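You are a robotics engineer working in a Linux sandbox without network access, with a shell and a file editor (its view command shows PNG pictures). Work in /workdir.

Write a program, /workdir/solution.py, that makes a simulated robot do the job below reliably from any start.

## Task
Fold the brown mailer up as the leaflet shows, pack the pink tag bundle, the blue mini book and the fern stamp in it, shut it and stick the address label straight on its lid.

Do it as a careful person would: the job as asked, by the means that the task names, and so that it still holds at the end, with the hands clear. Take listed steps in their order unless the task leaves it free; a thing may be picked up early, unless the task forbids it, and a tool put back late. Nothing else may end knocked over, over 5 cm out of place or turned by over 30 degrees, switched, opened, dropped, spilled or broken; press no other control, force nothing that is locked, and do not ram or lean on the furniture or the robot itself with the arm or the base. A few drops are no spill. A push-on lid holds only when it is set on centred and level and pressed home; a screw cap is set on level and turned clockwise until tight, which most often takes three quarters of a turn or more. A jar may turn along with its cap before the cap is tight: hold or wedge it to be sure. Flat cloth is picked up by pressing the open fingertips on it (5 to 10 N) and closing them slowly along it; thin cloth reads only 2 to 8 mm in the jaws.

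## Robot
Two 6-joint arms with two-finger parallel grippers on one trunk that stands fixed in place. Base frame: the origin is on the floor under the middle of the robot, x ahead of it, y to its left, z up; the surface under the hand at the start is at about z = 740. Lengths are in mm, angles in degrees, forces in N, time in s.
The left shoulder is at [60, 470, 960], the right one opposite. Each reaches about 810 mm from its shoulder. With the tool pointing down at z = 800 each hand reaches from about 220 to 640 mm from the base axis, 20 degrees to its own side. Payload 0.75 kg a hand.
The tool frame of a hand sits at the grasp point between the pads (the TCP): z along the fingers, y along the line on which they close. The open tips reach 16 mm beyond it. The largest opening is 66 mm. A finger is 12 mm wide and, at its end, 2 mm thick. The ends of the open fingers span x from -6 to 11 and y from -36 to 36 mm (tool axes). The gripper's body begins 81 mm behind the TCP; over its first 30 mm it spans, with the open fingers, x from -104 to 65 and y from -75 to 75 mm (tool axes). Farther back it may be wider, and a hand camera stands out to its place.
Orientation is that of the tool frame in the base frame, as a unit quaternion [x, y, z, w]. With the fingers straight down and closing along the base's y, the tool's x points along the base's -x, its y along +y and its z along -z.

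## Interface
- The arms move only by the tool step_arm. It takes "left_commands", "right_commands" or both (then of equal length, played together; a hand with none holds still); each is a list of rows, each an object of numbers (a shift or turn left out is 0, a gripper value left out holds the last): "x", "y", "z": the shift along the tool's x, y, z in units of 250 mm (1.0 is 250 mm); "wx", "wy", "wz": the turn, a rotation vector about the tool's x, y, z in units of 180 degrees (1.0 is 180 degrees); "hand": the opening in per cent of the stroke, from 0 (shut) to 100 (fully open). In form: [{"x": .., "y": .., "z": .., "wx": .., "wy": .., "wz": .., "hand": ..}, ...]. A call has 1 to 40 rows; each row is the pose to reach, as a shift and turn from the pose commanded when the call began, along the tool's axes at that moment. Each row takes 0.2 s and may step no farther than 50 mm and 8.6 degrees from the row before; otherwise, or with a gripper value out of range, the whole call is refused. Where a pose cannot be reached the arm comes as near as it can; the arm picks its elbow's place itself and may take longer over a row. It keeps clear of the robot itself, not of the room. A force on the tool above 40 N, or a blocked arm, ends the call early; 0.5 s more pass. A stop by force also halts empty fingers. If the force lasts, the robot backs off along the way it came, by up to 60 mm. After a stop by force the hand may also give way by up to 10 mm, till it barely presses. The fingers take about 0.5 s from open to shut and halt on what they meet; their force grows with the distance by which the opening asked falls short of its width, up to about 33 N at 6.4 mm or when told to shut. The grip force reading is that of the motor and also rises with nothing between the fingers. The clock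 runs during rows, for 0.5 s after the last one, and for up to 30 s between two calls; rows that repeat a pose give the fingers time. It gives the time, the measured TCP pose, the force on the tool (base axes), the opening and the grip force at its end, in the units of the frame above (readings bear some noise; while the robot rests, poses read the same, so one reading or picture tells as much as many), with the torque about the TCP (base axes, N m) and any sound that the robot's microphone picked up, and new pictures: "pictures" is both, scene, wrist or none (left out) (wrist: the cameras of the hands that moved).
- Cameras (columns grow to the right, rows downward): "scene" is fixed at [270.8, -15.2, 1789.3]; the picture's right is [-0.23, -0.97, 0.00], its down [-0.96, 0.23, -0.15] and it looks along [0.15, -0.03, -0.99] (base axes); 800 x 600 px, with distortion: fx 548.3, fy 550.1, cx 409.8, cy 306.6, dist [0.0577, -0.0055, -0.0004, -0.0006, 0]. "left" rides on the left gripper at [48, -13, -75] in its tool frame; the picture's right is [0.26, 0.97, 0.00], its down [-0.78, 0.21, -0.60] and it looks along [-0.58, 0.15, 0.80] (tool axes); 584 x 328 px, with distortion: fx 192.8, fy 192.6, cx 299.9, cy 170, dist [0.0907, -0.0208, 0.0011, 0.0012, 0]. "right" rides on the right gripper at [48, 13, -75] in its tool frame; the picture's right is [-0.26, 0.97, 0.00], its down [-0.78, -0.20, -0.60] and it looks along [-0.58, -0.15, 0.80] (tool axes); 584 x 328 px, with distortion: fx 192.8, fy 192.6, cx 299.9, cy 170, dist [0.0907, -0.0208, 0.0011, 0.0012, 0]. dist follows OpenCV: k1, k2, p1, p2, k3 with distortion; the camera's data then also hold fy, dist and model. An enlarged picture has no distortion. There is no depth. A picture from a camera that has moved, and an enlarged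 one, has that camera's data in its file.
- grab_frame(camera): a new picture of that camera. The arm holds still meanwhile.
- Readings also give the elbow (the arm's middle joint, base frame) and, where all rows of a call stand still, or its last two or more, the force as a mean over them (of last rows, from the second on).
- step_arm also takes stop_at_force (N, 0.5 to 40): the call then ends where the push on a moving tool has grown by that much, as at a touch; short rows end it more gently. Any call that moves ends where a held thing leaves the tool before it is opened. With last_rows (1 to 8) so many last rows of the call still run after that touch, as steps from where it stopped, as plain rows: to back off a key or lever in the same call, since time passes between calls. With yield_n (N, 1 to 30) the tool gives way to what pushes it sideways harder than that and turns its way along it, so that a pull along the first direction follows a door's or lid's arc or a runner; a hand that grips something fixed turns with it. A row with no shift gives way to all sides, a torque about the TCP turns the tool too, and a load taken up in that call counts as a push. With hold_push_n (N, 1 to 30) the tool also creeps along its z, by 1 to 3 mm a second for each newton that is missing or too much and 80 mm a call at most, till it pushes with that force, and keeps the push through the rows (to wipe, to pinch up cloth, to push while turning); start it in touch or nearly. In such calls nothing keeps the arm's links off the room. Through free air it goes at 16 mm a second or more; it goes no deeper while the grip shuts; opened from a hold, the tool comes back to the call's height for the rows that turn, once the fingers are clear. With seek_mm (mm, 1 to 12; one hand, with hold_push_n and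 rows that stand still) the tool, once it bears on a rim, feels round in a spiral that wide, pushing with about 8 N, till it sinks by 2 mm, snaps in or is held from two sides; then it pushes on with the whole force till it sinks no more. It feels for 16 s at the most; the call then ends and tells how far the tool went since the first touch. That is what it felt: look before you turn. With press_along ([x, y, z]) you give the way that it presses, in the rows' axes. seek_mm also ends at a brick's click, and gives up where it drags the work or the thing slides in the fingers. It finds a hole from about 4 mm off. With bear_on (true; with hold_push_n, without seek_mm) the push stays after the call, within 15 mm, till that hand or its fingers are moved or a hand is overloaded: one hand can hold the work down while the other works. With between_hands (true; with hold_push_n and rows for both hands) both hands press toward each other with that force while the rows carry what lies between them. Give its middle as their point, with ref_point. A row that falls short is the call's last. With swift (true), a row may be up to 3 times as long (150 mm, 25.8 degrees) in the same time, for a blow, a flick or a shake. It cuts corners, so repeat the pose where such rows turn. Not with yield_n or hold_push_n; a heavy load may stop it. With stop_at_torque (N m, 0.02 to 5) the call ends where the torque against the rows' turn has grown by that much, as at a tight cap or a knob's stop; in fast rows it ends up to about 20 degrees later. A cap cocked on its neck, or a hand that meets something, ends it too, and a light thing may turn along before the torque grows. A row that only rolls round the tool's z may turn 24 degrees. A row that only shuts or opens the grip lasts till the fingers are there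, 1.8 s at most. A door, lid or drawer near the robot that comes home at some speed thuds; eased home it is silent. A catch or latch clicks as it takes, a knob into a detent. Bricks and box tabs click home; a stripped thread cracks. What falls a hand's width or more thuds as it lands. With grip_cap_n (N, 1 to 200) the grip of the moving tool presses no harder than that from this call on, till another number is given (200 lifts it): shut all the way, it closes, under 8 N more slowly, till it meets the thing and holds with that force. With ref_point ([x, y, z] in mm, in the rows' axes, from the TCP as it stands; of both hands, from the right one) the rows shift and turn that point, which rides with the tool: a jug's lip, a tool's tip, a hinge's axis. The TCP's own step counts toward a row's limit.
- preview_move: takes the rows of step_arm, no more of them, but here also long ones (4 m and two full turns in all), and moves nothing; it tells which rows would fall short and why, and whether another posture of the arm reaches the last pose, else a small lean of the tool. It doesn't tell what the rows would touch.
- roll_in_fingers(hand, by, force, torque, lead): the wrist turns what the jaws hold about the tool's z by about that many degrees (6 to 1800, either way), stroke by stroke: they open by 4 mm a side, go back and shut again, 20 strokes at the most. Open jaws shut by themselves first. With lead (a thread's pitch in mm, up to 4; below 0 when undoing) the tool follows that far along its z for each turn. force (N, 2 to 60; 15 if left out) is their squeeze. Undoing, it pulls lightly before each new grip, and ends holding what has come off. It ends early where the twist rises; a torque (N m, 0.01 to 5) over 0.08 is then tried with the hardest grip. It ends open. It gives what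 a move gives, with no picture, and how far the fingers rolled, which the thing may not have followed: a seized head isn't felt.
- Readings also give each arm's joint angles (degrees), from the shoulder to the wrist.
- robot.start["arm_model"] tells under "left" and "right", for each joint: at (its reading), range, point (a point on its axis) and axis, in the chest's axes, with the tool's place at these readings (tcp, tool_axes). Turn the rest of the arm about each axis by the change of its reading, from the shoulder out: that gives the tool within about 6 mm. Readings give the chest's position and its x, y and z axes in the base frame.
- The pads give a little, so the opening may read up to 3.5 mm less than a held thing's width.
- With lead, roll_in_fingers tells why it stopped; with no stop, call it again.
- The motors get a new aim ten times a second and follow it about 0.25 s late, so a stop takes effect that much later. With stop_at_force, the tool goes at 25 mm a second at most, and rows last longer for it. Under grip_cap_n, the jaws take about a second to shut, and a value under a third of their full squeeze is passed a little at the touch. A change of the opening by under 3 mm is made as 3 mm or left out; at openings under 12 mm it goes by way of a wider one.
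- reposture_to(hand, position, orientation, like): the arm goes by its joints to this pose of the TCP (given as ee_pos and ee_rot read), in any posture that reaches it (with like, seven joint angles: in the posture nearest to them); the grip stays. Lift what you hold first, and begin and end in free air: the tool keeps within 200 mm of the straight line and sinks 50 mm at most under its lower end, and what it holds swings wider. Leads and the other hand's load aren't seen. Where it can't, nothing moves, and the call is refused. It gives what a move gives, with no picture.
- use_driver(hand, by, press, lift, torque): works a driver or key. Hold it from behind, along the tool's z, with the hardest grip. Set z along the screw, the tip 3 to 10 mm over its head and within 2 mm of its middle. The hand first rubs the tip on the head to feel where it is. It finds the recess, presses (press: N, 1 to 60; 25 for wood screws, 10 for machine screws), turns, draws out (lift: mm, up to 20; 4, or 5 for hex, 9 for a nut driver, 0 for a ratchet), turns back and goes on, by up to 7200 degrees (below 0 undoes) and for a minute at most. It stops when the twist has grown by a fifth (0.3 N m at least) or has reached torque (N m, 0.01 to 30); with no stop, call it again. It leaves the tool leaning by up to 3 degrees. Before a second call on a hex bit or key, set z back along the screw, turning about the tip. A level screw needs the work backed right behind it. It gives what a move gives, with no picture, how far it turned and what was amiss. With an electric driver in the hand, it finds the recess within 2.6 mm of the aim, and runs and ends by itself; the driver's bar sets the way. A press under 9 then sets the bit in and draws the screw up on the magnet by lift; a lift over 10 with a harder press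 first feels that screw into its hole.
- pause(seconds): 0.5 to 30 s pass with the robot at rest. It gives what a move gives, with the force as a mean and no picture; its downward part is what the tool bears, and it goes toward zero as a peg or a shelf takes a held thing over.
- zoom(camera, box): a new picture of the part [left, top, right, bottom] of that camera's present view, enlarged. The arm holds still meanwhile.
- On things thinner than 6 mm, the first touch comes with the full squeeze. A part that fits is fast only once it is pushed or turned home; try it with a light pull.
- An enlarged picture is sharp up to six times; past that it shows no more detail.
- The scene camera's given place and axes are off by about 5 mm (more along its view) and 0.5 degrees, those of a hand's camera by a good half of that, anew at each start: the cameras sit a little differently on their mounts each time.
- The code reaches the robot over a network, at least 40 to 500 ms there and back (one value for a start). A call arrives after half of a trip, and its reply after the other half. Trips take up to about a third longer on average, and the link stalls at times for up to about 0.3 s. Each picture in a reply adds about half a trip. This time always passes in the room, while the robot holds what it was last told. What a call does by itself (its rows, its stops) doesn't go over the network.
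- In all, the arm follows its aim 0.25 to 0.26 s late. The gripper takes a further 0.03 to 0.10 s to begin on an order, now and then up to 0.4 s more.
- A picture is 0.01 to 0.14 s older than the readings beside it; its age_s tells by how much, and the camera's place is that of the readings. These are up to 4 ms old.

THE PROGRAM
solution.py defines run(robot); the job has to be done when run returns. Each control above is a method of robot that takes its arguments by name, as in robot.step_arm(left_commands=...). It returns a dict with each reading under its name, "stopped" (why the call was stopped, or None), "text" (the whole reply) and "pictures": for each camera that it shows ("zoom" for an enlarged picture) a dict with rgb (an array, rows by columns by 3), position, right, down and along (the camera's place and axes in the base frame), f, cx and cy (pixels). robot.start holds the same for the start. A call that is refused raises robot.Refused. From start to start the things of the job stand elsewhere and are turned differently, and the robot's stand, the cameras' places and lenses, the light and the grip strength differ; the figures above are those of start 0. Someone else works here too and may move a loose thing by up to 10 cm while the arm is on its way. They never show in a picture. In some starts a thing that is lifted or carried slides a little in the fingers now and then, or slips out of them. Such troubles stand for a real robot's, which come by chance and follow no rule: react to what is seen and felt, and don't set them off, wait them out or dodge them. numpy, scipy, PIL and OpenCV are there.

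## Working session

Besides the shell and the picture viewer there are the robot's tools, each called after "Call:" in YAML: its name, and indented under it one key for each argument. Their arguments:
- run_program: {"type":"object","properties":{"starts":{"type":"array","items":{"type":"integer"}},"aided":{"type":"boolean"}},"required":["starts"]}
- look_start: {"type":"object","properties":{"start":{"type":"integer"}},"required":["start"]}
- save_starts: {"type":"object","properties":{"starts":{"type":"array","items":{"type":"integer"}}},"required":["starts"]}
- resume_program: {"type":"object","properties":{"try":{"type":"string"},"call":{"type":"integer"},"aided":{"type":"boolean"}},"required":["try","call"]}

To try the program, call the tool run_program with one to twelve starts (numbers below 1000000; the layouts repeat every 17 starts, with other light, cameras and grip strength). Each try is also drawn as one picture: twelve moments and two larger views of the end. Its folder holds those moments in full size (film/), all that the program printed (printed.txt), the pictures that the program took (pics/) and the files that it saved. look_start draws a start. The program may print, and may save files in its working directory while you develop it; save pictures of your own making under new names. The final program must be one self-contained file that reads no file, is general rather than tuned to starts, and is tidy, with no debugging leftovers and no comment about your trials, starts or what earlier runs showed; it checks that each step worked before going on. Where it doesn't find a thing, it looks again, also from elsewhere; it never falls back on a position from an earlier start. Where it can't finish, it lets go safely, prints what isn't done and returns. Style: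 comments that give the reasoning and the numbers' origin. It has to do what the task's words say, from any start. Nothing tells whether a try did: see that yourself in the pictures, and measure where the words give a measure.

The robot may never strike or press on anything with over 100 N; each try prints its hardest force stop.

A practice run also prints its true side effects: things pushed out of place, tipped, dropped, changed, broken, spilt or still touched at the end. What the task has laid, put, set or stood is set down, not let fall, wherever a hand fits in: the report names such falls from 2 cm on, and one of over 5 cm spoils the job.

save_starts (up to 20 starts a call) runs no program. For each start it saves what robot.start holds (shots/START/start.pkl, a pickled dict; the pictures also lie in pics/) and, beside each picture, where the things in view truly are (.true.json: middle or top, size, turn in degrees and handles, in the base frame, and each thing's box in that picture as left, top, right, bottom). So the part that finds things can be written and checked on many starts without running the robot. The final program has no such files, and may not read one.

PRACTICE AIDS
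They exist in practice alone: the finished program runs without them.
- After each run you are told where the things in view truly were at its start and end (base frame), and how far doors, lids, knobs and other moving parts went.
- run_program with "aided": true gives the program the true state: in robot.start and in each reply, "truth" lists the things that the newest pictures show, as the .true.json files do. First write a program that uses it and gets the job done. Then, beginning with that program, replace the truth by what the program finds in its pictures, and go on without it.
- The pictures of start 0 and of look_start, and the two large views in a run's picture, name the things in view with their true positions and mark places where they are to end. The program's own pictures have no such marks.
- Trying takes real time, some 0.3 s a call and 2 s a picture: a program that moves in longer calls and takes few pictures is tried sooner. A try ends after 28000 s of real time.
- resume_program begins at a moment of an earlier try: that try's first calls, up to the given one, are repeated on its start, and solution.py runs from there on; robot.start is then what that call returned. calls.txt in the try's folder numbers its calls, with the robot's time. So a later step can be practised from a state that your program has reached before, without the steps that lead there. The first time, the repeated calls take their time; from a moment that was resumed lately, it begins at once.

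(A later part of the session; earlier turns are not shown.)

```bash
cd /workdir && cat src/i_fold.py
```

```text
# ---------------------------------------------------------------- folding the box
def named(part, arm):
    return part + (' L' if arm.sign > 0 else ' R')


def height(b, arm, name, edge):
    """How high a point on the edge of a panel is above the table."""
    return b.mailer.point(name, edge[0], arm.sign * edge[1])[2] - TABLE


def hook(b, arm, name, edge, inward, width, attitude, top, hold):
    """Lift the edge of a panel that lies flat, so that a finger can get under it afterwards.

    No finger is thin enough to slip under the card. So one stands on the mat against the edge,
    the other hand shoves the blank at it with 4.5 N, and friction lets it take the edge along
    on an arc about the crease. The panel keeps about a third of that bend.
    """
    other, push = b.other(arm), 4.5
    b.hold(other, *hold, force=7)
    held = other.pose(other.aim)[0]
    R, d = b.aim(arm, *attitude), b.along(arm, *inward, 0)
    foot = b.at(arm, *edge, 0) - 5 * d
    b.enter(arm, [(lower_jaw(foot, R), R)], 100)
    b.move({arm: [(lower_jaw(foot + 90 * Z, R),), (lower_jaw(foot + 8 * Z, R),)]})
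    b.settle(arm)
    b.move({arm: [(lower_jaw(foot, R), None, None, -5 * Z), ()]}, step=3)

    def pushing(force):
        return None, None, None, force
    b.move({other: [pushing(-3 * d - 7 * Z), (held - 6 * d,), pushing(-(2 + push) * d - 9 * Z), (),
                    pushing(-push * d - 14 * Z), ()],
            arm: [(), (), pushing(push * d - 5 * Z)]}, step=1.5)
    unload = [pushing(push * d + f * Z) for f in (-3, -2, -2, -2, -1, -1, 0, 1)]
    spokes = [Z * sind(a) - d * cosd(a) for a in range(3, top + 1, 3)]
    crease = foot + width * d + 0.5 * Z
    b.move({arm: unload + [(lower_jaw(crease + (width - 0.8) * s, R), None, None, -push * s) for s in spokes] + [()],
            other: [()] * len(unload) + [pushing(push * (s @ d) * d - 14 * Z) for s in spokes]})
    out = foot - 10 * d
    b.move({arm: [(arm.pose()[0], None, None, FREE), (lower_jaw(out + (width * sind(top) + 5) * Z, R),),
                  (lower_jaw(out + 100 * Z, R),)],
            other: [(other.pose()[0], None, None, -10 * Z)]}, step=12)
    b.leave(arm)
    b.release(other)
    b.look({name: 0.55 * (top - 12)})


def raise_front(b):
    """Push the front wall up and over, far enough for it to spring back upright."""
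    arm, other, edge = b.left, b.right, (-134, 28)
    if height(b, arm, 'front', edge) < 15:
        return hook(b, arm, 'front', edge, (1, 0), 72.5, (0, 83, -90), 48, ((38, 22), (-90, 55, -90)))
    b.hold(other, (40, 60), (-90, 55, -90))
    R, ahead, start = b.aim(arm, 0, 80, -90), b.mailer.R[:, 0], b.mailer.folds['front']

    def against(a):
        """At first the wall's edge rides on the finger; beyond upright the tip bears on its face."""
        r, off, past = (72, 0, 10 + a / 8) if a < 90 else (55, 2.5, 0)
        spoke, normal = Z * sind(a) - ahead * cosd(a), ahead * sind(a) + Z * cosd(a)
        point = b.at(arm, -61.5, 45, CARD / 2) + r * spoke - off * normal + past * R[:, 2]
        return lower_jaw(point, R), R, None, resistance(a, 180) / r * normal + ahead * max(0, 1 - a / 90)
    top = overbend(88)
    outside = against(start)[0] - 8 * ahead
    b.enter(arm, [(outside, R), against(top)], 100)
    b.move({arm: [(outside + 80 * Z,), (outside,)]})
    b.move({arm: [against(a) for a in np.linspace(start, 84, 12)]}, step=6)
    b.move({arm: [against(a) for a in np.linspace(95, top, 7)]}, step=10)
    b.settle(arm)
    b.wait(12)
    b.move({arm: [(against(a)[0], R, None, FREE) for a in (135, 122, 109, 96, 70)]}, step=10)
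    b.leave(arm, against(70)[0] + 70 * Z)
    b.release(other)
    b.look({'front': 86})


def raise_back(b):
    """Raise the back wall by the lid's left wing, which keeps the lid in line with the wall."""
    arm, other, edge = b.left, b.right, (200, 145.2)
    if height(b, arm, 'wing L', edge) < 7:
        return hook(b, arm, 'wing L', edge, (0, -1), 63.5, (-90, 68, -90), 30, ((200, 20), None))

    def grip(wall, lid, wing, opening=0):
        """The lower finger lies under the wing, 38 mm from its crease."""
        R, t = b.panel('wing L', {'back': wall, 'lid': lid, 'wing L': wing})
        return R @ vec(200, 119.7, JAW * opening or CARD / 2) + t, R @ pointing(-90, 0, -90), opening
    top = 159       # with the give of lid and wing this bends the wall to about 145 degrees

    def over(wall):
        """The lid is held back a little so that it passes above the front wall."""
        part = (wall - 76) / (top - 76)
        return grip(wall, -7 - 23 * part, -6 - 4 * part)
    b.hold(other, (-15, 45), (-90, 66))
    folds = b.mailer.folds
    if folds['back'] < 15:
        R = b.aim(arm, -90, 42, -90)
        under = [(lower_jaw(b.at(arm, 200, v, w), R), R) for v, w in ((160, 70), (155, 8), (150, 3.5), (120, 3.5))]
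        b.enter(arm, [under[1], grip(0, 0, 40), over(76), over(top), over(104)], 100)
        b.move({arm: under[:2]})
        b.settle(arm)
        b.move({arm: under[2:]}, step=5)
        b.move({arm: [grip(0, 0, 38, 100), grip(8, 4, 36, 100), grip(16, 8, 30, 100)]}, step=8)
        b.move({arm: [grip(16, 8, 30, opening) for opening in (80, 60, 40, 25, 12, 0, 0, 0, 0)]})
        rise = [grip(a, 12 - a / 4, 39.6 - 0.6 * a) for a in range(20, 77, 8)]
    else:
        tip, R, _ = grip(folds['back'], folds['lid'], folds['wing L'])
        b.enter(arm, [(tip, R), over(76), over(top), over(104)], 60)
        b.move({arm: [(tip - 70 * R[:, 2],), (tip,)]})
        b.grip(arm, 200)
        rise = [over(a) for a in np.linspace(min(folds['back'] + 5, 76), 76, 6)]
    if not 0.8 < arm.width < 7:
        raise Failed('the wing is not between the jaws')
    b.move({arm: rise}, step=12)
    # The wall is about to sweep over the bottom, so the other hand moves out to the strip, then away.
    b.release(other)
    b.press({other: b.spot(other, (-30, 205), (-90, 72, -90))}, 6)
    b.duty[other] = 'strip'

    def bend(angles):
        return [(*over(a), resistance(a, 180) / 73 * b.along(arm, -sind(a), 0, cosd(a)) - Z) for a in angles]
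    b.move({arm: bend(np.linspace(83, 125, 7))}, step=12)
    b.release(other)
    b.move({arm: bend(np.linspace(130, top, 5))}, step=12)
    b.settle(arm)
    b.wait(12)
    b.move({arm: [(*over(a), FREE) for a in np.linspace(top - 10, 104, 5)]}, step=12)
    b.ungrip(arm, 100)
    tip, R, _ = over(104)
    b.leave(arm, tip - 60 * R[:, 2])
    b.look({'back': 86, 'lid': -6, 'wing L': 0})


def nudge_ear(b, arm):
    """Push a back ear round with the fingertips, out from under the wing that hides it from above."""
    name = named('back ear', arm)

    def behind(a, off=4, back=0):
        heading, tilt, w = [np.interp(a, (0, 60, 90, 140), values)
                            for values in ((-105, -85, -80, -76), (38, 38, 37, 35), (32, 32, 31, 25))]
        R = b.aim(arm, heading, tilt)
        return b.mailer.copy({name: a}).point(name, 61.5 + w, arm.sign * 137.7, -off) - back * R[:, 2], R
    start = b.mailer.folds[name]
    b.enter(arm, [behind(a) for a in (start, 60, 125, 50)], 0)
    b.move({arm: [(behind(start, 16, 70)[0] + 40 * Z,), behind(start, 16, 40), behind(start, 16)]})
    b.settle(arm)
    b.move({arm: [(*behind(a), None, resistance(a, 68) / 48 * unit(behind(a + 1)[0] - behind(a)[0]))
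                  for a in np.linspace(start, 125, 9)]}, step=8)
    b.move({arm: [(*behind(a), None, FREE) for a in np.linspace(125, 50, 6)] + [behind(50, 8, 40)]}, step=12)
    b.leave(arm)
    b.look({name: 60})


def fold_ear(b, arm, wall):
    """Take an ear between the jaws, overbend it, and then stand its wall upright by it."""
    name, end = named(wall + ' ear', arm), 1 if wall == 'back' else -1
    b.hold(b.other(arm), (-10, 118), (-90, 86, 180), 10)
    if wall == 'back' and b.mailer.folds[name] < 40:
        return nudge_ear(b, arm)
    # The fingers lie in the ear's plane; at the back they lean out to clear the lid.
    steep, w = (53, 45) if wall == 'back' else (80, 42)
    start, leaning, top = b.mailer.folds[name] + 8, b.mailer.folds[wall], overbend(87)

    def grip(a, opening=0, lean=None):
        R, t = b.panel(name, {name: a, wall: lean or np.interp(a, (start, start + 40), (leaning, 85))})
        z, x = vec(-end * sind(steep), -arm.sign * cosd(steep), 0), vec(-end * cosd(steep), arm.sign * sind(steep), 0)
        return R @ vec(end * (61.5 + w), arm.sign * 132.7, CARD / 2) + t, R @ axes(z, np.cross(z, x)), opening
    tip, R, _ = grip(start)
    b.enter(arm, [grip(a) for a in (start, 100, top, 90)], 55)
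    b.move({arm: [(tip - 60 * R[:, 2] + 60 * Z,), (tip - 60 * R[:, 2],), (tip,)]})
    b.settle(arm)
    b.move({arm: [grip(start, opening) for opening in (50, 30, 15, 0, 0, 0)]})
    if not 0.8 < arm.width < 7:
        raise Failed('the ear is not between the jaws')
    b.move({arm: [grip(a) for a in np.linspace(start, top, 14)[1:]]}, step=12)
    b.settle(arm)
    b.wait(12)
    b.move({arm: [grip(a) for a in np.linspace(top - 10, 90, 6)] + [grip(90, 0, 90)]}, step=12)
    b.settle(arm)
    b.wait(5)
    b.ungrip(arm, 40)
    tip, R, _ = grip(90, 0, 90)
    b.leave(arm, tip - 60 * R[:, 2], tip - 60 * R[:, 2] + 60 * Z)
    b.look({name: 87, wall: 86})


def curl_strip(b, arm):
    """Get a finger under a side strip, grip its end and crease the outer wall by standing it up."""
    outer, top, inner = (named(part, arm) for part in ('outer', 'top', 'inner'))

    def grip(a, bend, opening=0):
        R, t = b.panel(inner, {outer: a, top: 8, inner: bend})
        return (R @ vec(-33, arm.sign * 211.1, JAW * opening or CARD / 2) + t,
                R @ pointing(-90 * arm.sign, 0, -90 * arm.sign), opening)
    R = b.aim(arm, -90, 55, -90)
    under = [(lower_jaw(b.at(arm, -33, v, w), R), R) for v, w in ((258, 70), (252, 9), (248, 4), (228, 5), (212, 18))]
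    b.enter(arm, [under[1], grip(45, 26), grip(91, 5), grip(55, 15)], 100)
    b.move({arm: under[:2]})
    b.settle(arm)
    b.move({arm: under[2:] + [grip(2, 45, 100)]}, step=8)
    b.move({arm: [grip(2, 45, opening) for opening in (80, 60, 40, 25, 12, 0, 0, 0, 0)]})
    if not 0.8 < arm.width < 7:
        raise Failed('the side strip is not between the jaws')
    b.move({arm: [grip(a, 47 - 0.46 * a) for a in np.linspace(15, 91, 6)]}, step=10)
    b.wait(6)
    b.move({arm: [grip(75, 10), grip(55, 15)]}, step=12)
    b.ungrip(arm, 50)
    tip, R, _ = grip(55, 15)
    b.leave(arm, tip - 55 * R[:, 2], b.at(arm, -33, 250, 130))
    b.look({outer: 50, top: 5, inner: 20})


def astride(b, arm, v, w, tilt, opening, finger=1):
    """A pose with the jaws across a side wall and the outer (1) or inner (-1) fingertip at v, w."""
    R = b.aim(arm, -90, tilt, 90)
    inward = R[:, 1] * np.sign(R[:, 1] @ b.along(arm, 0, -1, 0))
    return b.at(arm, -10, v, w) + finger * JAW * opening * inward, R, opening


def roll_strip(b, arm):
    """Roll the strip over the ears and squeeze the double wall until its tabs click into the bottom."""
    outer, top, inner = (named(part, arm) for part in ('outer', 'top', 'inner'))
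    # The inner finger pushes the strip up, rides over it and draws its end down; the outer one backs the wall.
    path = [astride(b, arm, *pose, -1) for pose in ((200, 170, 85, 60), (200, 70, 82, 60), (165, 70, 80, 60),
                                                    (125, 88, 76, 80), (100, 98, 72, 100), (82, 100, 68, 100),
                                                    (65, 98, 65, 100), (42, 88, 62, 100))]
    path += [astride(b, arm, 96, 45, 64, 100), astride(b, arm, 96, 30, 72, 92)]
    b.enter(arm, path + [astride(b, arm, 90, 20, 89, 0)], 60)
    b.move({arm: path[:2]})
    b.move({arm: path[2:]}, step=8)
    b.release(b.other(arm))
    b.look({outer: 88, top: 60, inner: 90})
    heard = b.clicks
    for attempt in range(7):
        b.move({arm: [astride(b, arm, 96, 29, 82, 67), astride(b, arm, 96, 22, 89, 50)]}, step=6)
        b.settle(arm)
        b.move({arm: [astride(b, arm, 90, 20, 84 if attempt else 89, 0)] + [()] * 5}, step=6, grip_cap_n=30)
        # Three layers of card read under 10.2 mm: the tabs are then over their slots.
        for depth, force in ((0, 8), (2, 14), (4, 20)):
            if b.clicks < heard + 2 and arm.width < 10.2:
                b.move({arm: [(*astride(b, arm, 90, 20 - depth, 89, 0), -force * Z), (), ()]}, step=3, grip_cap_n=10)
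        if b.clicks > heard:
            b.mailer.folds.update({outer: 90, top: 82, inner: 98})
            b.duty[arm] = 'side wall'
            b.locked.add(arm)
            return b.look()
        # The tabs have stalled on the bottom; each fresh squeeze sets the creases a little further.
        b.move({arm: [(None, None, None, FREE), astride(b, arm, 96, 30, 80, 80), (), ()]})
        b.look()
    raise Failed('the tabs of the %s wall do not click home' % arm.side)


def build_side(b, arm):
    """Take the next step with a side strip."""
    inner, edge, attitude = named('inner', arm), (-10, 243.4), (-90, 86, 180)
    if height(b, arm, inner, edge) < 12:
        return hook(b, arm, inner, edge, (0, -1), 73, (-90, 68, -90), 48, ((-12, 50), attitude))
    b.hold(b.other(arm), (-25, 50), attitude, 12)
    (curl_strip if b.mailer.folds[named('outer', arm)] < 25 else roll_strip)(b, arm)


def fold_box(b):
    """The leaflet's first four steps: front and back wall, ears, outer walls, inner walls."""
    def fold(name):
        return b.mailer.folds[name]
    # At x = 395 the hand that lifts the front wall's edge just clears the robot's platform.
    b.slide(b.best_place(397, -10, 0, NAMES), 9)
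    b.until(lambda: fold('front') > 74, lambda: raise_front(b), 9)
    # At x = 325 the lid is within reach, and a hand at the side walls still clears the platform.
    flat = [name for name in NAMES if not name.startswith('front')]
    place = b.best_place(322, -15, 1, flat, low=[(-55, 10, 246, 285)])
    b.slide(place, 9)
    b.until(lambda: fold('back') > 70, lambda: raise_back(b), 9)
    b.slide(place, 14)
    for arm in b.arms:
        for wall in ('back', 'front'):
            b.until(lambda: fold(named(wall + ' ear', arm)) > 76, lambda: fold_ear(b, arm, wall), 5)
    b.until(lambda: b.left in b.locked, lambda: build_side(b, b.left), 10)
    b.carry(b.left, b.best_place(330, 25, 0, ('bottom', 'outer R', 'inner R'), high=[(-60, 15, -350, -246)]))
    b.release(b.left)
    b.look()
    b.until(lambda: b.right in b.locked, lambda: build_side(b, b.right), 10)
    b.carry(b.right, Mailer(*HOME))
    b.release(b.right)
    b.look()
```

```bash
cd /workdir && cat src/j_pack.py
```

```text
# ---------------------------------------------------------------- packing and shutting
def pack(b, name):
    """Lay one thing in the middle of the box, on top of those that are there."""
    arm = b.left
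    b.release(arm)
    thing = b.things[name] = find_item(b, name)

    def hand(heading):
        """Leaning by 8 degrees keeps the camera clear of the open lid."""
        return pointing(heading, 82, 180)

    def way_in():
        level = CARD + sum(ITEMS[done][2] for done in b.packed)
        return [(b.mailer.at(4, v, w), hand(b.mailer.yaw)) for v, w in ((190, 130), (0, 115), (0, level + 13), (0, level + 5))]

    def way_up(flip):
        return [(thing.centre + (w - thing.size[2] / 2) * Z, hand(thing.yaw + flip)) for w in (120, 30, 5)]
    rating, q, flip = max(((*arm.posture_for(way_up(flip) + way_up(flip)[:1] + way_in()), flip) for flip in (0, 180)),
                          key=lambda option: option[0])
    if rating < -2:
        raise Failed('the %s is out of reach' % name)
    b.repose(arm, q)
    b.duty[arm], arm.opening = 'working', min(100, (thing.size[1] + 20) / (2 * JAW))
    b.move({arm: [(way_up(flip)[0][0] - 50 * Z,)]})
    seen = check_item(b, arm, name, thing)
    seen.yaw = thing.yaw + wrap(seen.yaw - thing.yaw, 180)
    thing = b.things[name] = seen
    above, near, down = way_up(flip)
    b.move({arm: [near]})
    b.settle(arm)
    b.move({arm: [down]}, step=8)
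    b.settle(arm)
    b.grip(arm, 8)

    def held():
        # The pads give by up to 3.5 mm.
        if not -5 < arm.width - thing.size[1] < 4:
            raise Failed('the %s is not between the jaws' % name)
    held()
    arm.carrying = True
    b.move({arm: [above] + way_in()[:1]}, step=20)
    held()
    b.look()
    _, over, near, down = way_in()
    b.move({arm: [over]}, step=20)
    b.settle(arm)
    held()
    b.move({arm: [near]}, step=12)
    b.settle(arm)
    b.move({arm: [down, (None, None, None, -2 * Z), ()]}, step=4)
    held()
    arm.carrying = False
    b.ungrip(arm, (thing.size[1] + 10) / (2 * JAW))
    b.leave(arm, over[0], way_in()[0][0])
    b.look()
    b.packed.append(name)
    del b.things[name]


def fold_flap(b):
    """Crease the tuck flap no further than tucking needs: its spring is what holds the lid shut."""
    arm = b.left
    b.clamp(b.right, Mailer(*HOME) if b.mailer.apart(Mailer(*HOME)) > 15 else None)

    def grip(a, flip, opening=0, back=0):
        R, t = b.panel('flap', {'flap': a})
        z = vec(-sind(15), -cosd(15), 0)
        return R @ (vec(300, 62, CARD / 2) - back * z) + t, R @ axes(z, flip * Z), opening
    start, top = b.mailer.folds['flap'], 112
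    flip = max((1, -1), key=lambda flip: arm.posture_for(
        [grip(start, flip, back=90)] + [grip(a, flip) for a in (start, 55, top)])[0])
    b.enter(arm, [grip(start, flip, back=90)] + [grip(a, flip) for a in (start, 55, top, 62)], 60)
    b.move({arm: [grip(start, flip, 60, back) for back in (90, 30, 0)]})
    b.settle(arm)
    b.move({arm: [grip(start, flip, opening) for opening in (40, 20, 0, 0, 0)]})
    if not 0.8 < arm.width < 7:
        raise Failed('the flap is not between the jaws')
    b.move({arm: [grip(a, flip) for a in np.linspace(start, top, 13)[1:]]}, step=12)
    b.settle(arm)
    b.move({arm: [grip(a, flip) for a in np.linspace(top - 10, 62, 5)]}, step=12)
    b.ungrip(arm, 40)
    b.leave(arm, grip(62, flip, back=90)[0])
    b.look({'flap': 60, 'lid': b.mailer.folds['lid']})


def fold_wing(b, arm):
    """Push a wing round with one finger, then squeeze it flat on the lid so that it stays past square."""
    name = named('wing', arm)
    b.clamp(b.other(arm))
    lid, t = b.panel('lid', {})
    R = lid @ axes(vec(-sind(25), -arm.sign * cosd(25), 0), Z)
    R = R @ turn(180 * Z) if R[2, 0] > 0 else R

    def behind(a, out=0, push=False):
        """The front finger behind the wing; while pushing it leads by what the lid and the arm give."""
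        r = np.interp(a, (0, 60, 90, 140), (52, 54, 50, 45))
        lead, force = np.interp(a, (-15, 15, 60, 100), (0, 7, 7, 0)), np.interp(a, (-15, 15, 140), (0, 0.8, 1.2))
        point = vec(194, arm.sign * (81.7 + r * cosd(a) + out), CARD / 2 + r * sind(a) + push * lead - 100 * JAW)
        return lid @ point + t, R, 100, push * force * lid @ vec(0, -arm.sign * sind(a), cosd(a))
    start = min(b.mailer.folds[name], 90) - 15
    sweep = [behind(a, push=True) for a in np.linspace(start, 135, 11)[1:]]
    b.enter(arm, sweep, 100)
    b.move({arm: [behind(start, 70), behind(start)]})
    b.settle(arm)
    b.move({arm: sweep}, step=10)
    flat = lid @ vec(194, arm.sign * 42, 1.5 * CARD) + t
    b.move({arm: [(flat, R, 30, FREE), (flat, R, 0), (), ()]}, step=6, grip_cap_n=6)
    b.wait(3)
    if not 4 < arm.width < 14:
        raise Failed('wing and lid are not between the jaws')
    b.ungrip(arm, 30)
    b.move({arm: [behind(135), behind(110), behind(90), behind(90, 70)]}, step=12)
    b.leave(arm)
    b.look({name: 100, 'lid': b.mailer.folds['lid']})


def shut_lid(b):
    """One hand spans lid and flap, swings them down and tucks the flap in behind the front wall."""
    arm = b.right
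    b.steady(b.left)

    def on_lid(a, r, off=0):
        return b.mailer.copy({'lid': a}).point('lid', 255 - r, -25, -off)

    def span(rear, front):
        d = (rear - front) @ b.mailer.R
        R = b.mailer.R @ turn(Y * np.degrees(np.arctan2(-d[2], d[0]))) @ pointing(90, 66)
        return (rear + front) / 2, R, min(100, np.linalg.norm(d) / (2 * JAW))

    def both(a, flap, r, off=0):
        """One fingertip on the lid, r from the flap's crease, and one on the flap."""
        return span(on_lid(a, r, off), b.mailer.copy({'lid': a, 'flap': flap}).point('flap', 295, -25, 0))

    def lid_only(a, r):
        return span(on_lid(a, r), on_lid(a, r) - b.mailer.R @ vec(66, 0, 6))
    start = b.mailer.folds['lid']
    swing = [both(a, 86 + a / 5, 12 + a * a / 90) for a in (10, 25, 40, 48) if a > start + 4]
    first = both(start, 86 + start / 5, 12 + max(start, 0) ** 2 / 90, 8)
    b.enter(arm, [(first[0] + 42 * Z, first[1]), first, *swing, both(66, 120, 40), lid_only(90, 25)], first[2])
    b.move({arm: [(b.at(arm, 20, 200, 235),), (first[0] + 42 * Z,)]})
    b.settle(arm)
    b.move({arm: [first] + swing}, step=8)
    b.settle(arm)
    # The flap must be at 106 degrees as it passes the front wall; the jaws' play takes up the rest.
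    tuck = [both(50, 108, 40), both(50, 124, 38), ()] + [both(a, 124, 38) for a in (55, 60, 66)]
    b.move({arm: tuck + [both(66, 100, 40), lid_only(67, 38)]}, step=5)
    b.look({'lid': 67, 'flap': 105})
    if b.mailer.point('flap', 320, 0) @ b.mailer.R[:, 0] < b.mailer.point('front', -134, 0) @ b.mailer.R[:, 0]:
        raise Failed('the flap is outside the front wall')
    b.move({arm: [lid_only(72, 35), lid_only(80, 30), lid_only(88, 25)]}, step=5)
    b.move({arm: [(*lid_only(90, 25), -8 * Z), (), ()]}, step=3)
    b.leave(arm, lid_only(90, 25)[0] + 100 * Z)
    b.release(b.left)
    b.look({'lid': 91, 'flap': 88})


def shut_box(b):
    b.until(lambda: b.mailer.folds['flap'] > 45, lambda: fold_flap(b))
    for arm in b.arms:
        b.until(lambda: b.mailer.folds[named('wing', arm)] > 88, lambda: fold_wing(b, arm))
    b.release(*b.arms)
    b.look()
    b.until(lambda: b.mailer.folds['lid'] > 86, lambda: shut_lid(b))


# ---------------------------------------------------------------- the label
def label_hand(heading, slope, swivel, roll):
    """Jaws on the faces of a label that slopes down along its length; the fingers come in askew by swivel."""
    R = pointing(heading, slope, roll)
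    return turn(R[:, 1] * np.sign(R[2, 1]) * swivel) @ R


def stick_label(b):
    """Peel the label off the feeder by its free end, and roll it down on the lid from the far end on."""
    arm, other = b.right, b.left
    label = b.things['label'] = find_label(b)
    length, bite = label.size[0] - 11, 11 - label.size[0] / 2

    def on_lid(u, w):
        return b.mailer.at(u, LABEL_PLACE, 75 + w)

    def poses(style):
        R, placing = label_hand(label.yaw, 30, *style), label_hand(b.mailer.yaw, 38, *style)
        grip = label.at(bite, 0)
        return [(grip - 50 * R[:, 2] + 90 * Z, R), (label.at(bite - 45, 0), R), (grip, R), (grip + 110 * Z, R),
                (on_lid(-14, 95), placing), (on_lid(bite, 7), placing), (on_lid(-60, 9), placing)]
    style = max(((swivel, roll) for swivel in (35, 22, 48) for roll in (90, -90)),
                key=lambda style: round(arm.posture_for(poses(style))[0]))
    b.swing(arm, *poses(style)[0], poses(style)[1:])
    b.duty[arm], arm.opening = 'working', 45
    b.move({arm: [poses(style)[1]]})
    b.settle(arm)
    label = b.things['label'] = check_label(b, arm, label)
    _, before, grip, _, over, _, _ = poses(style)
    b.move({arm: [before, grip]}, step=8)
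    b.settle(arm)
    b.move({arm: [(grip[0] + 4 * Z,)]})
    b.grip(arm, 10)
    # 63 mm of the label stick to the liner; the part that is free is kept straight, at 33 degrees.
    b.move({arm: [(label.at(-18 + min(k, 63) - (16 + k) * cosd(33), 0) + (16 + k) * sind(33) * Z,)
                  for k in (5, 10, 20, 30, 45, 63, 75, 90)]}, step=4)
    b.look()
    b.move({arm: [(arm.pose(arm.aim)[0] + 45 * Z,), (on_lid(-14, 95), label_hand(b.mailer.yaw, 38, *style))]}, step=15)
    b.settle(arm)
    shift, skew = label_in_hand(b, arm, label_hand(b.mailer.yaw, 38, *style))
    R = label_hand(b.mailer.yaw - skew, 38, *style)
    for slope in (46, 38, 28, 16, 5):
        b.move({arm: [(on_lid(46 - length * cosd(min(slope, 38)), length * sind(slope)) - shift, R)]}, step=4)
        b.settle(arm)
    # The other hand holds the label down while the finger slides out from under the glue.
    R = b.aim(other, -90, 60)
    b.press({other: (on_lid(22, 0), R)}, 5)
    b.ungrip(arm, 15)
    b.move({arm: [(on_lid(u, 9) - shift,) for u in (-40, -50, -60)]}, step=3)
    b.move({arm: [(on_lid(-66, 55),), (b.mailer.at(-50, -150, 150),)]})
    b.duty[arm], b.duty[other] = 'away', 'lid'
    b.stuck = True


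def smooth_label(b):
    """Press the label down all over, two spots at a time, from the middle outward."""
    arm = b.left
    b.release(arm)
    b.look()
    R = b.aim(arm, -90, 66)
    b.enter(arm, [(b.mailer.at(0, LABEL_PLACE, 80), R)], 0)
    b.move({arm: [(b.mailer.at(0, LABEL_PLACE, 130),)]})
    for v in (0, 21, -21):
        for u in (28, 56, 78):
            spot = b.mailer.at(0, LABEL_PLACE + v, 76)
            b.move({arm: [(spot + 10 * Z, R, u / (2 * JAW) if u < 66 else 100)]}, step=10)
            b.move({arm: [(spot,), (None, None, None, -6 * Z), (), (None, None, None, FREE), (spot + 10 * Z,)]}, step=4)
    b.leave(arm, arm.pose()[0] + 60 * Z)


def run(robot):
    b = Bench(robot)
    steps = [('finding the things', survey), ('folding the mailer', fold_box),
             *[('packing the ' + name, lambda b, name=name: b.until(lambda: name in b.packed, lambda: pack(b, name), 6))
               for name in ITEMS],
             ('shutting the mailer', shut_box),
             ('sticking the label on', lambda b: b.until(lambda: b.stuck, lambda: stick_label(b))),
             ('smoothing the label', smooth_label)]
    for i, (_, step) in enumerate(steps):
        try:
            step(b)
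        except (Failed, robot.Refused) as trouble:
            print('Stopped: %s. Not done: %s.' % (trouble, ', '.join(what for what, _ in steps[i:])))
            b.let_go()
            return
    print('The mailer is folded, packed, shut and labelled.')
```

```bash
cd /workdir && cat dev.py mock.py mk.sh q.sh p.sh g.py
```

```text
# ---- dev helpers
import pickle
np.set_printoptions(precision=1, suppress=True, linewidth=220)
LOG=[]
class Spy:
    def __init__(s,r): s.r=r; s.start=r.start; s.Refused=r.Refused; s.n=0
    def __getattr__(s,name):
        f=getattr(s.r,name)
        def g(**k):
            r=f(**k); s.n+=1
            for l in r['text'].split('\n'):
                if name in('step_arm','reposture_to') and not l.startswith(('t:','left_','right_','chest','left joints','right joints','taken')): print('NOTE',s.n,l[:250])
            return r
        return g
def thing(r,name):
    for t in r.get('truth',[]):
        if t['name']==name: return t
def true_folds(r):
    out={}
    for t in r.get('truth',[]):
        if 'now' in t:
            w=t['name'].split()[2:]; s={'left':' L','right':' R'}.get(w[0],''); w=' '.join(w[1:] if s else w)
            out[{'front wall':'front','back wall':'back','tuck flap':'flap','lid wing':'wing','outer wall':'outer','wall top':'top','inner wall':'inner'}.get(w,w)+s]=t['now']
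    return out
def true_mailer(r):
    m=thing(r,'brown mailer'); return Mailer(m['centre'][0],m['centre'][1],wrap(m['yaw']+90),true_folds(r))
def report(bot,tag,M,arm=None,pic=True):
    r=bot.link.grab_frame(camera='scene') if pic else bot.reply
    m=thing(r,'brown mailer'); s=''
    for a in ([arm] if arm else []):
        s+=' tip %s aim %s F %s'%(M.local(a.pose()[0]),M.local(a.pose(a.aim)[0]),a.force@M.R)
    print(bot.link.n,tag,s,{k:round(v) for k,v in sorted(true_folds(r).items()) if abs(v)>1},m and (m['centre'],m['yaw']+90,m['tilt']))
def offs11(bot):
    bot.left.offsets=vec(1.405,.948,-1.082,-3.385,.161,-1.043); bot.right.offsets=vec(-.257,.206,.111,.123,-.035,2.455)
def end(): print("\n"*4000)

import base64,os
import io,traceback
STATE=None
class Pk(pickle.Pickler):
    def persistent_id(s,o): return o.__name__ if isinstance(o,type) and o.__module__==Arm.__module__ else None
class Unpk(pickle.Unpickler):
    def persistent_load(s,n): return globals()[n]
def save(bot,name,**more):
    d={'arms':[a.__dict__ for a in bot.arms],'bot':{k:v for k,v in bot.__dict__.items() if k not in('link','left','right','arms','reply')},'n':bot.link.n,'more':more}
    with open('ck_%s.pkl'%name,'wb') as f: Pk(f).dump(d)
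    print('CHECKPOINT',name,'call',bot.link.n)
def begin(link):
    if STATE is None: return Robot(Spy(link)),{}
    d=Unpk(io.BytesIO(base64.b64decode(STATE))).load(); bot=object.__new__(Robot); bot.link=Spy(link); bot.link.n=d['n']; bot.arms=[]
    for a in d['arms']: arm=object.__new__(Arm); arm.__dict__.update(a); bot.arms.append(arm)
    bot.left,bot.right=bot.arms; bot.__dict__.update(d['bot']); bot.reply=link.start
    if 'MOCK' in globals(): MOCK.adopt(bot,d['more'])
    return bot,d['more']
SEEN={}
def rep(bot,tag,M,arm=None,cam='scene'):
    r=bot.link.grab_frame(camera=cam); m=thing(r,'brown mailer'); f=true_folds(r); SEEN.update(f); s=''
    if arm: s=' tip %s err %s F %s'%(M.local(arm.pose()[0]).round(),(arm.pose()[0]-arm.pose(arm.aim)[0])@M.R,(arm.force@M.R).round())
    print(bot.link.n,tag,s,' '.join('%s=%.0f'%(k.replace(' ',''),v) for k,v in sorted(f.items()) if abs(v)>1.5),m and '@%.0f,%.0f,%.0f y%.0f t%s'%(*m['centre'],m['yaw']+90,m['tilt']))
    return m
def peek(bot,arm,p,half=36):
    px=shoot(bot,arm).view(None).pixel(p); x,y=int(np.clip(px[0],half*1.5,583-half*1.5)),int(np.clip(px[1],half,327-half))
    return bot.link.zoom(camera=arm.side,box=[x-int(half*1.5),y-half,x+int(half*1.5),y+half])
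def part_name(t):
    w=t['name'].split()[2:]; s={'left':' L','right':' R'}.get(w[0],''); w=' '.join(w[1:] if s else w)
    return {'front wall':'front','back wall':'back','tuck flap':'flap','lid wing':'wing','outer wall':'outer','wall top':'top','inner wall':'inner'}.get(w,w)+s
def centre_of(n):
    o=np.array(PANELS[n][3],float); return (o.min(0)+o.max(0))/2
def all_truth(bot,cams=('scene','left','right'),guess=None):
    T={}
    for c in cams: T.update({t['name']:t for t in bot.link.grab_frame(camera=c).get('truth',[])})
    m=T.get('brown mailer')
    if m is None or 'MOCK' in globals(): return None,T,set()
    parts={part_name(t):t for t in T.values() if 'now' in t}
    M=Mailer(m['centre'][0],m['centre'][1],wrap(m['yaw']+90),{**(guess or {}),**{n:t['now'] for n,t in parts.items()}})
    free=set()
    for n in parts:
        p=PANELS[n][0]
        while p!='bottom': free.add(p); p=PANELS[p][0]
    free=sorted(free-set(parts))
    if free:
        from scipy.optimize import least_squares
        f=lambda x:np.concatenate([M.copy(dict(zip(free,x))).point(n,*centre_of(n))-vec(*t['centre']) for n,t in parts.items()])
        M.folds.update(zip(free,least_squares(f,[M.folds[n] for n in free]).x))
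    return M,T,set(parts)|set(free)
def state(bot,tag,guess=None,cams=('scene','left','right')):
    M,T,known=all_truth(bot,cams,guess)
    if M: print(bot.link.n,tag,' '.join('%s=%.0f'%(n.replace(' ',''),M.folds[n]) for n in NAMES if n in known and abs(M.folds[n])>1.5),'@%.0f,%.0f y%.0f'%(M.x,M.y,M.yaw),'?',[n for n in NAMES[1:] if n not in known and M.folds[n]])
    return M
"""kinematic stand-in: python3 mock.py start  (runs solution.py; checks row limits, reach; renders a crude picture)"""
import sys,pickle,json,copy,numpy as np,cv2
G={'__name__':'__main__'}; exec(compile(open('solution.py').read(),'solution.py','exec'),G); globals().update({k:v for k,v in G.items() if k[0]!='_'})
class Refused(Exception): pass
G['STIFFNESS']*=1e6
def hand_pts(w):
    P=[]
    for z in (-81,-111): P+=[(x,y,z) for x in(-22,22) for y in(-75,-37,0,37,75)]+[(x,y,z) for x in(-104,-60,65) for y in(-28,28)]
    P+=[(x,y,-200) for x in(-35,35) for y in(-35,35)]
    for sg in(1,-1): P+=[(x,sg*(w/2+y),z) for x,y,z in((-17,25,-46),(36,25,-46),(-10,14,-15),(22,14,-15))]
    return np.array(P,float)
WARN={}
def warn(k,v,n):
    if k not in WARN or n>WARN[k]+3: print('MOCK call',n,k,v)
    WARN[k]=n
class Mock:
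    Refused=Refused
    def __init__(s,k):
        s.start=pickle.load(open(f'shots/{k}/start.pkl','rb')); T=json.load(open(f'shots/{k}/pics/000_scene.true.json'))
        if isinstance(T,dict): T=[v for v in T.values() if isinstance(v,list)][0]
        s.start['truth']=s.truth=T; s.M=true_mailer(s.start); s.t=0; s.n=0; s.n0=0
        s.arms={h:Arm(h,s.start) for h in('left','right')}; s.mount={}
        for h,a in s.arms.items():
            a.w=66; p=s.start['pictures'][h]; tcp,R=a.tool
            s.mount[h]=(R.T@(p['position']-tcp),R.T@np.column_stack([p['right'],p['down'],p['along']])); a.aim=a.q
    def adopt(s,bot,more):
        for a in bot.arms:
            b=s.arms[a.side]; b.q=a.q.copy(); b.told=a.told; b.aim=b.solve(a.told[0]+a.told[1]@TIP,a.told[1],a.q)
        s.n0=bot.link.n
        if 'M' in more: s.M=more['M']
    def pic(s,c):
        p=dict(s.start['pictures'][c])
        if c!='scene':
            a=s.arms[c]; tcp,R=a.chain(a.q)[2:]; p['position']=tcp+R@s.mount[c][0]; p['right'],p['down'],p['along']=(R@s.mount[c][1]).T
        v=View(p); h,w=p['rgb'].shape[:2]; px=np.stack(np.meshgrid(np.arange(w),np.arange(h)),-1).reshape(-1,2)
        i,_=s.M.hits(v.eye,v.eye+v.rays(px)); p['rgb']=np.where(i[:,None]>=0,[170,140,100],[50,100,75]).astype(np.uint8).reshape(h,w,3); return p
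    def reply(s,cams=()):
        r={'t':round(s.t,1),'stopped':None,'text':'t: 0','pictures':{c:s.pic(c) for c in cams},'truth':s.truth}; s.n+=1
        for h,a in s.arms.items():
            p,R=a.chain(a.q)[2:]
            r.update({h+'_ee_pos':p,h+'_ee_rot':Rot.from_matrix(R).as_quat(),h+'_joint angles':np.insert(a.q,2,0),h+'_gripper_width':a.w,h+'_contact_force':[0,0,0],h+'_grasp_force':0,h+'_mean force':[0,0,0]})
        return r
    def land(s,a,p,R,like):
        q=a.solve(p+R@TIP,R,like)
        if q is None or a.margin(q)<-3: raise Refused('unreachable %s %s'%(a.side,p))
        if np.abs(q-a.aim).max()>25 and like is a.aim: print('MOCK: joint jump',a.side,(q-a.aim).round())
        P=p+hand_pts(a.w)@R.T; n=s.n+s.n0+1
        if abs(q[4])<14: warn(a.side+' singular',q.round(),n)
        if a.margin(q)<4: warn(a.side+' limit',q.round(),n)
        m=(P[:,0]<190)&(P[:,2]<840)
        if m.any(): warn(a.side+' platform',P[m][0].round(),n)
        if P[:-16,2].min()<762: warn(a.side+' low',P[P[:,2].argmin()].round(),n)
        a.P=P
        for o in s.arms.values():
            if o is not a and hasattr(o,'P') and np.linalg.norm(P[:,None]-o.P,axis=2).min()<30: warn('hands near',np.linalg.norm(P[:,None]-o.P,axis=2).min().round(),n)
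        d=q-a.aim; a.way=np.where(abs(d)>1e-3,np.sign(d),a.way); a.aim=q; a.told=(p,R); sag,band=a.lag(q); a.q=np.clip(a.q,q+sag-band,q+sag+band)
    def step_arm(s,pictures=None,**k):
        for h,a in s.arms.items():
            rows=k.get(h+'_commands')
            if not rows: continue
            assert 1<=len(rows)<=40; p0,R0=a.told
            for r in rows:
                p=p0+R0@vec(r['x'],r['y'],r['z'])*250; R=R0@turn(vec(r['wx'],r['wy'],r['wz'])*180)
                if np.linalg.norm(p-a.told[0])>50 or np.linalg.norm(turn_of(R@a.told[1].T))>8.6: raise Refused('row too long %s %s'%(p-a.told[0],turn_of(R@a.told[1].T)))
                s.land(a,p,R,a.aim); a.w=r['hand']*.66
            n=len(rows)
        s.t+=0.2*n+0.7
        if k.get('grip_cap_n')==15: return {**s.reply(),'text':'heard: click, click'}
        return s.reply([h for h in s.arms if k.get(h+'_commands')]*(pictures in('wrist','both'))+['scene']*(pictures in('scene','both')))
    def reposture_to(s,hand,position,orientation,like):
        s.land(s.arms[hand],vec(*position),Rot.from_quat(orientation).as_matrix(),np.array(like)[JOINTS]); s.t+=2.5; return s.reply()
    def pause(s,seconds): s.t+=seconds; return s.reply()
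    def preview_move(s,**k): return {'text':'ok'}
    def grab_frame(s,camera): s.n+=1; return {'text':'','pictures':{camera:s.pic(camera)},'truth':s.truth}
    def zoom(s,camera,box): s.n+=1; return {'text':'','pictures':{'zoom':s.pic(camera)},'truth':s.truth}
if __name__=='__main__':
    G['end']=lambda:None
    for k in sys.argv[1:]:
        m=Mock(int(k)); G['MOCK']=m; import os; os.makedirs('/tmp/mock',exist_ok=True); os.chdir('/tmp/mock'); G['run'](m); os.chdir('/workdir'); print('start',k,'t',round(m.t),'calls',m.n)
# sh mk.sh exp.py [run checkpoint]
cat src/*.py dev.py lib1.py $1 > solution.py
if [ -n "$2" ]; then f=$(ls runs/$2*/ck_$3.pkl | tail -1); echo "STATE='$(base64 -w0 $f)'" >> solution.py; echo $f; grep -h "CHECKPOINT $3 " $(dirname $f)/printed.txt; fi
python3 -m py_compile solution.py
sh p.sh $1 400 | sed -E 's/(front|back)ear[LR]=[89][0-9] //g; s/(outer|top|inner)[LR]=(8[0-9]|9[0-9]|10[0-9]) //g; s/(back|front)=(8[89]|90) //g; s/ \? \[.*//' | cut -c1-${2:-200}
d=$(ls -d runs/${1}* | tail -1); echo $d; grep -v '^$' $d/printed.txt | cut -c1-${2:-260}
# usage: g.py run pattern cols scale [start [end [step]]]
import sys,glob
from util import *
run=sorted(glob.glob('runs/'+(sys.argv[1] if sys.argv[1]!='last' else '')+'*'))[-1]
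fs=sorted(glob.glob(f'{run}/pics/{sys.argv[2]}.png'))
a=[int(x) for x in sys.argv[5:]]+[None]*3
fs=fs[a[0]:a[1]:a[2]]
print(run,len(fs))
grid(fs,int(sys.argv[3]),'view/g.png',float(sys.argv[4]))
```

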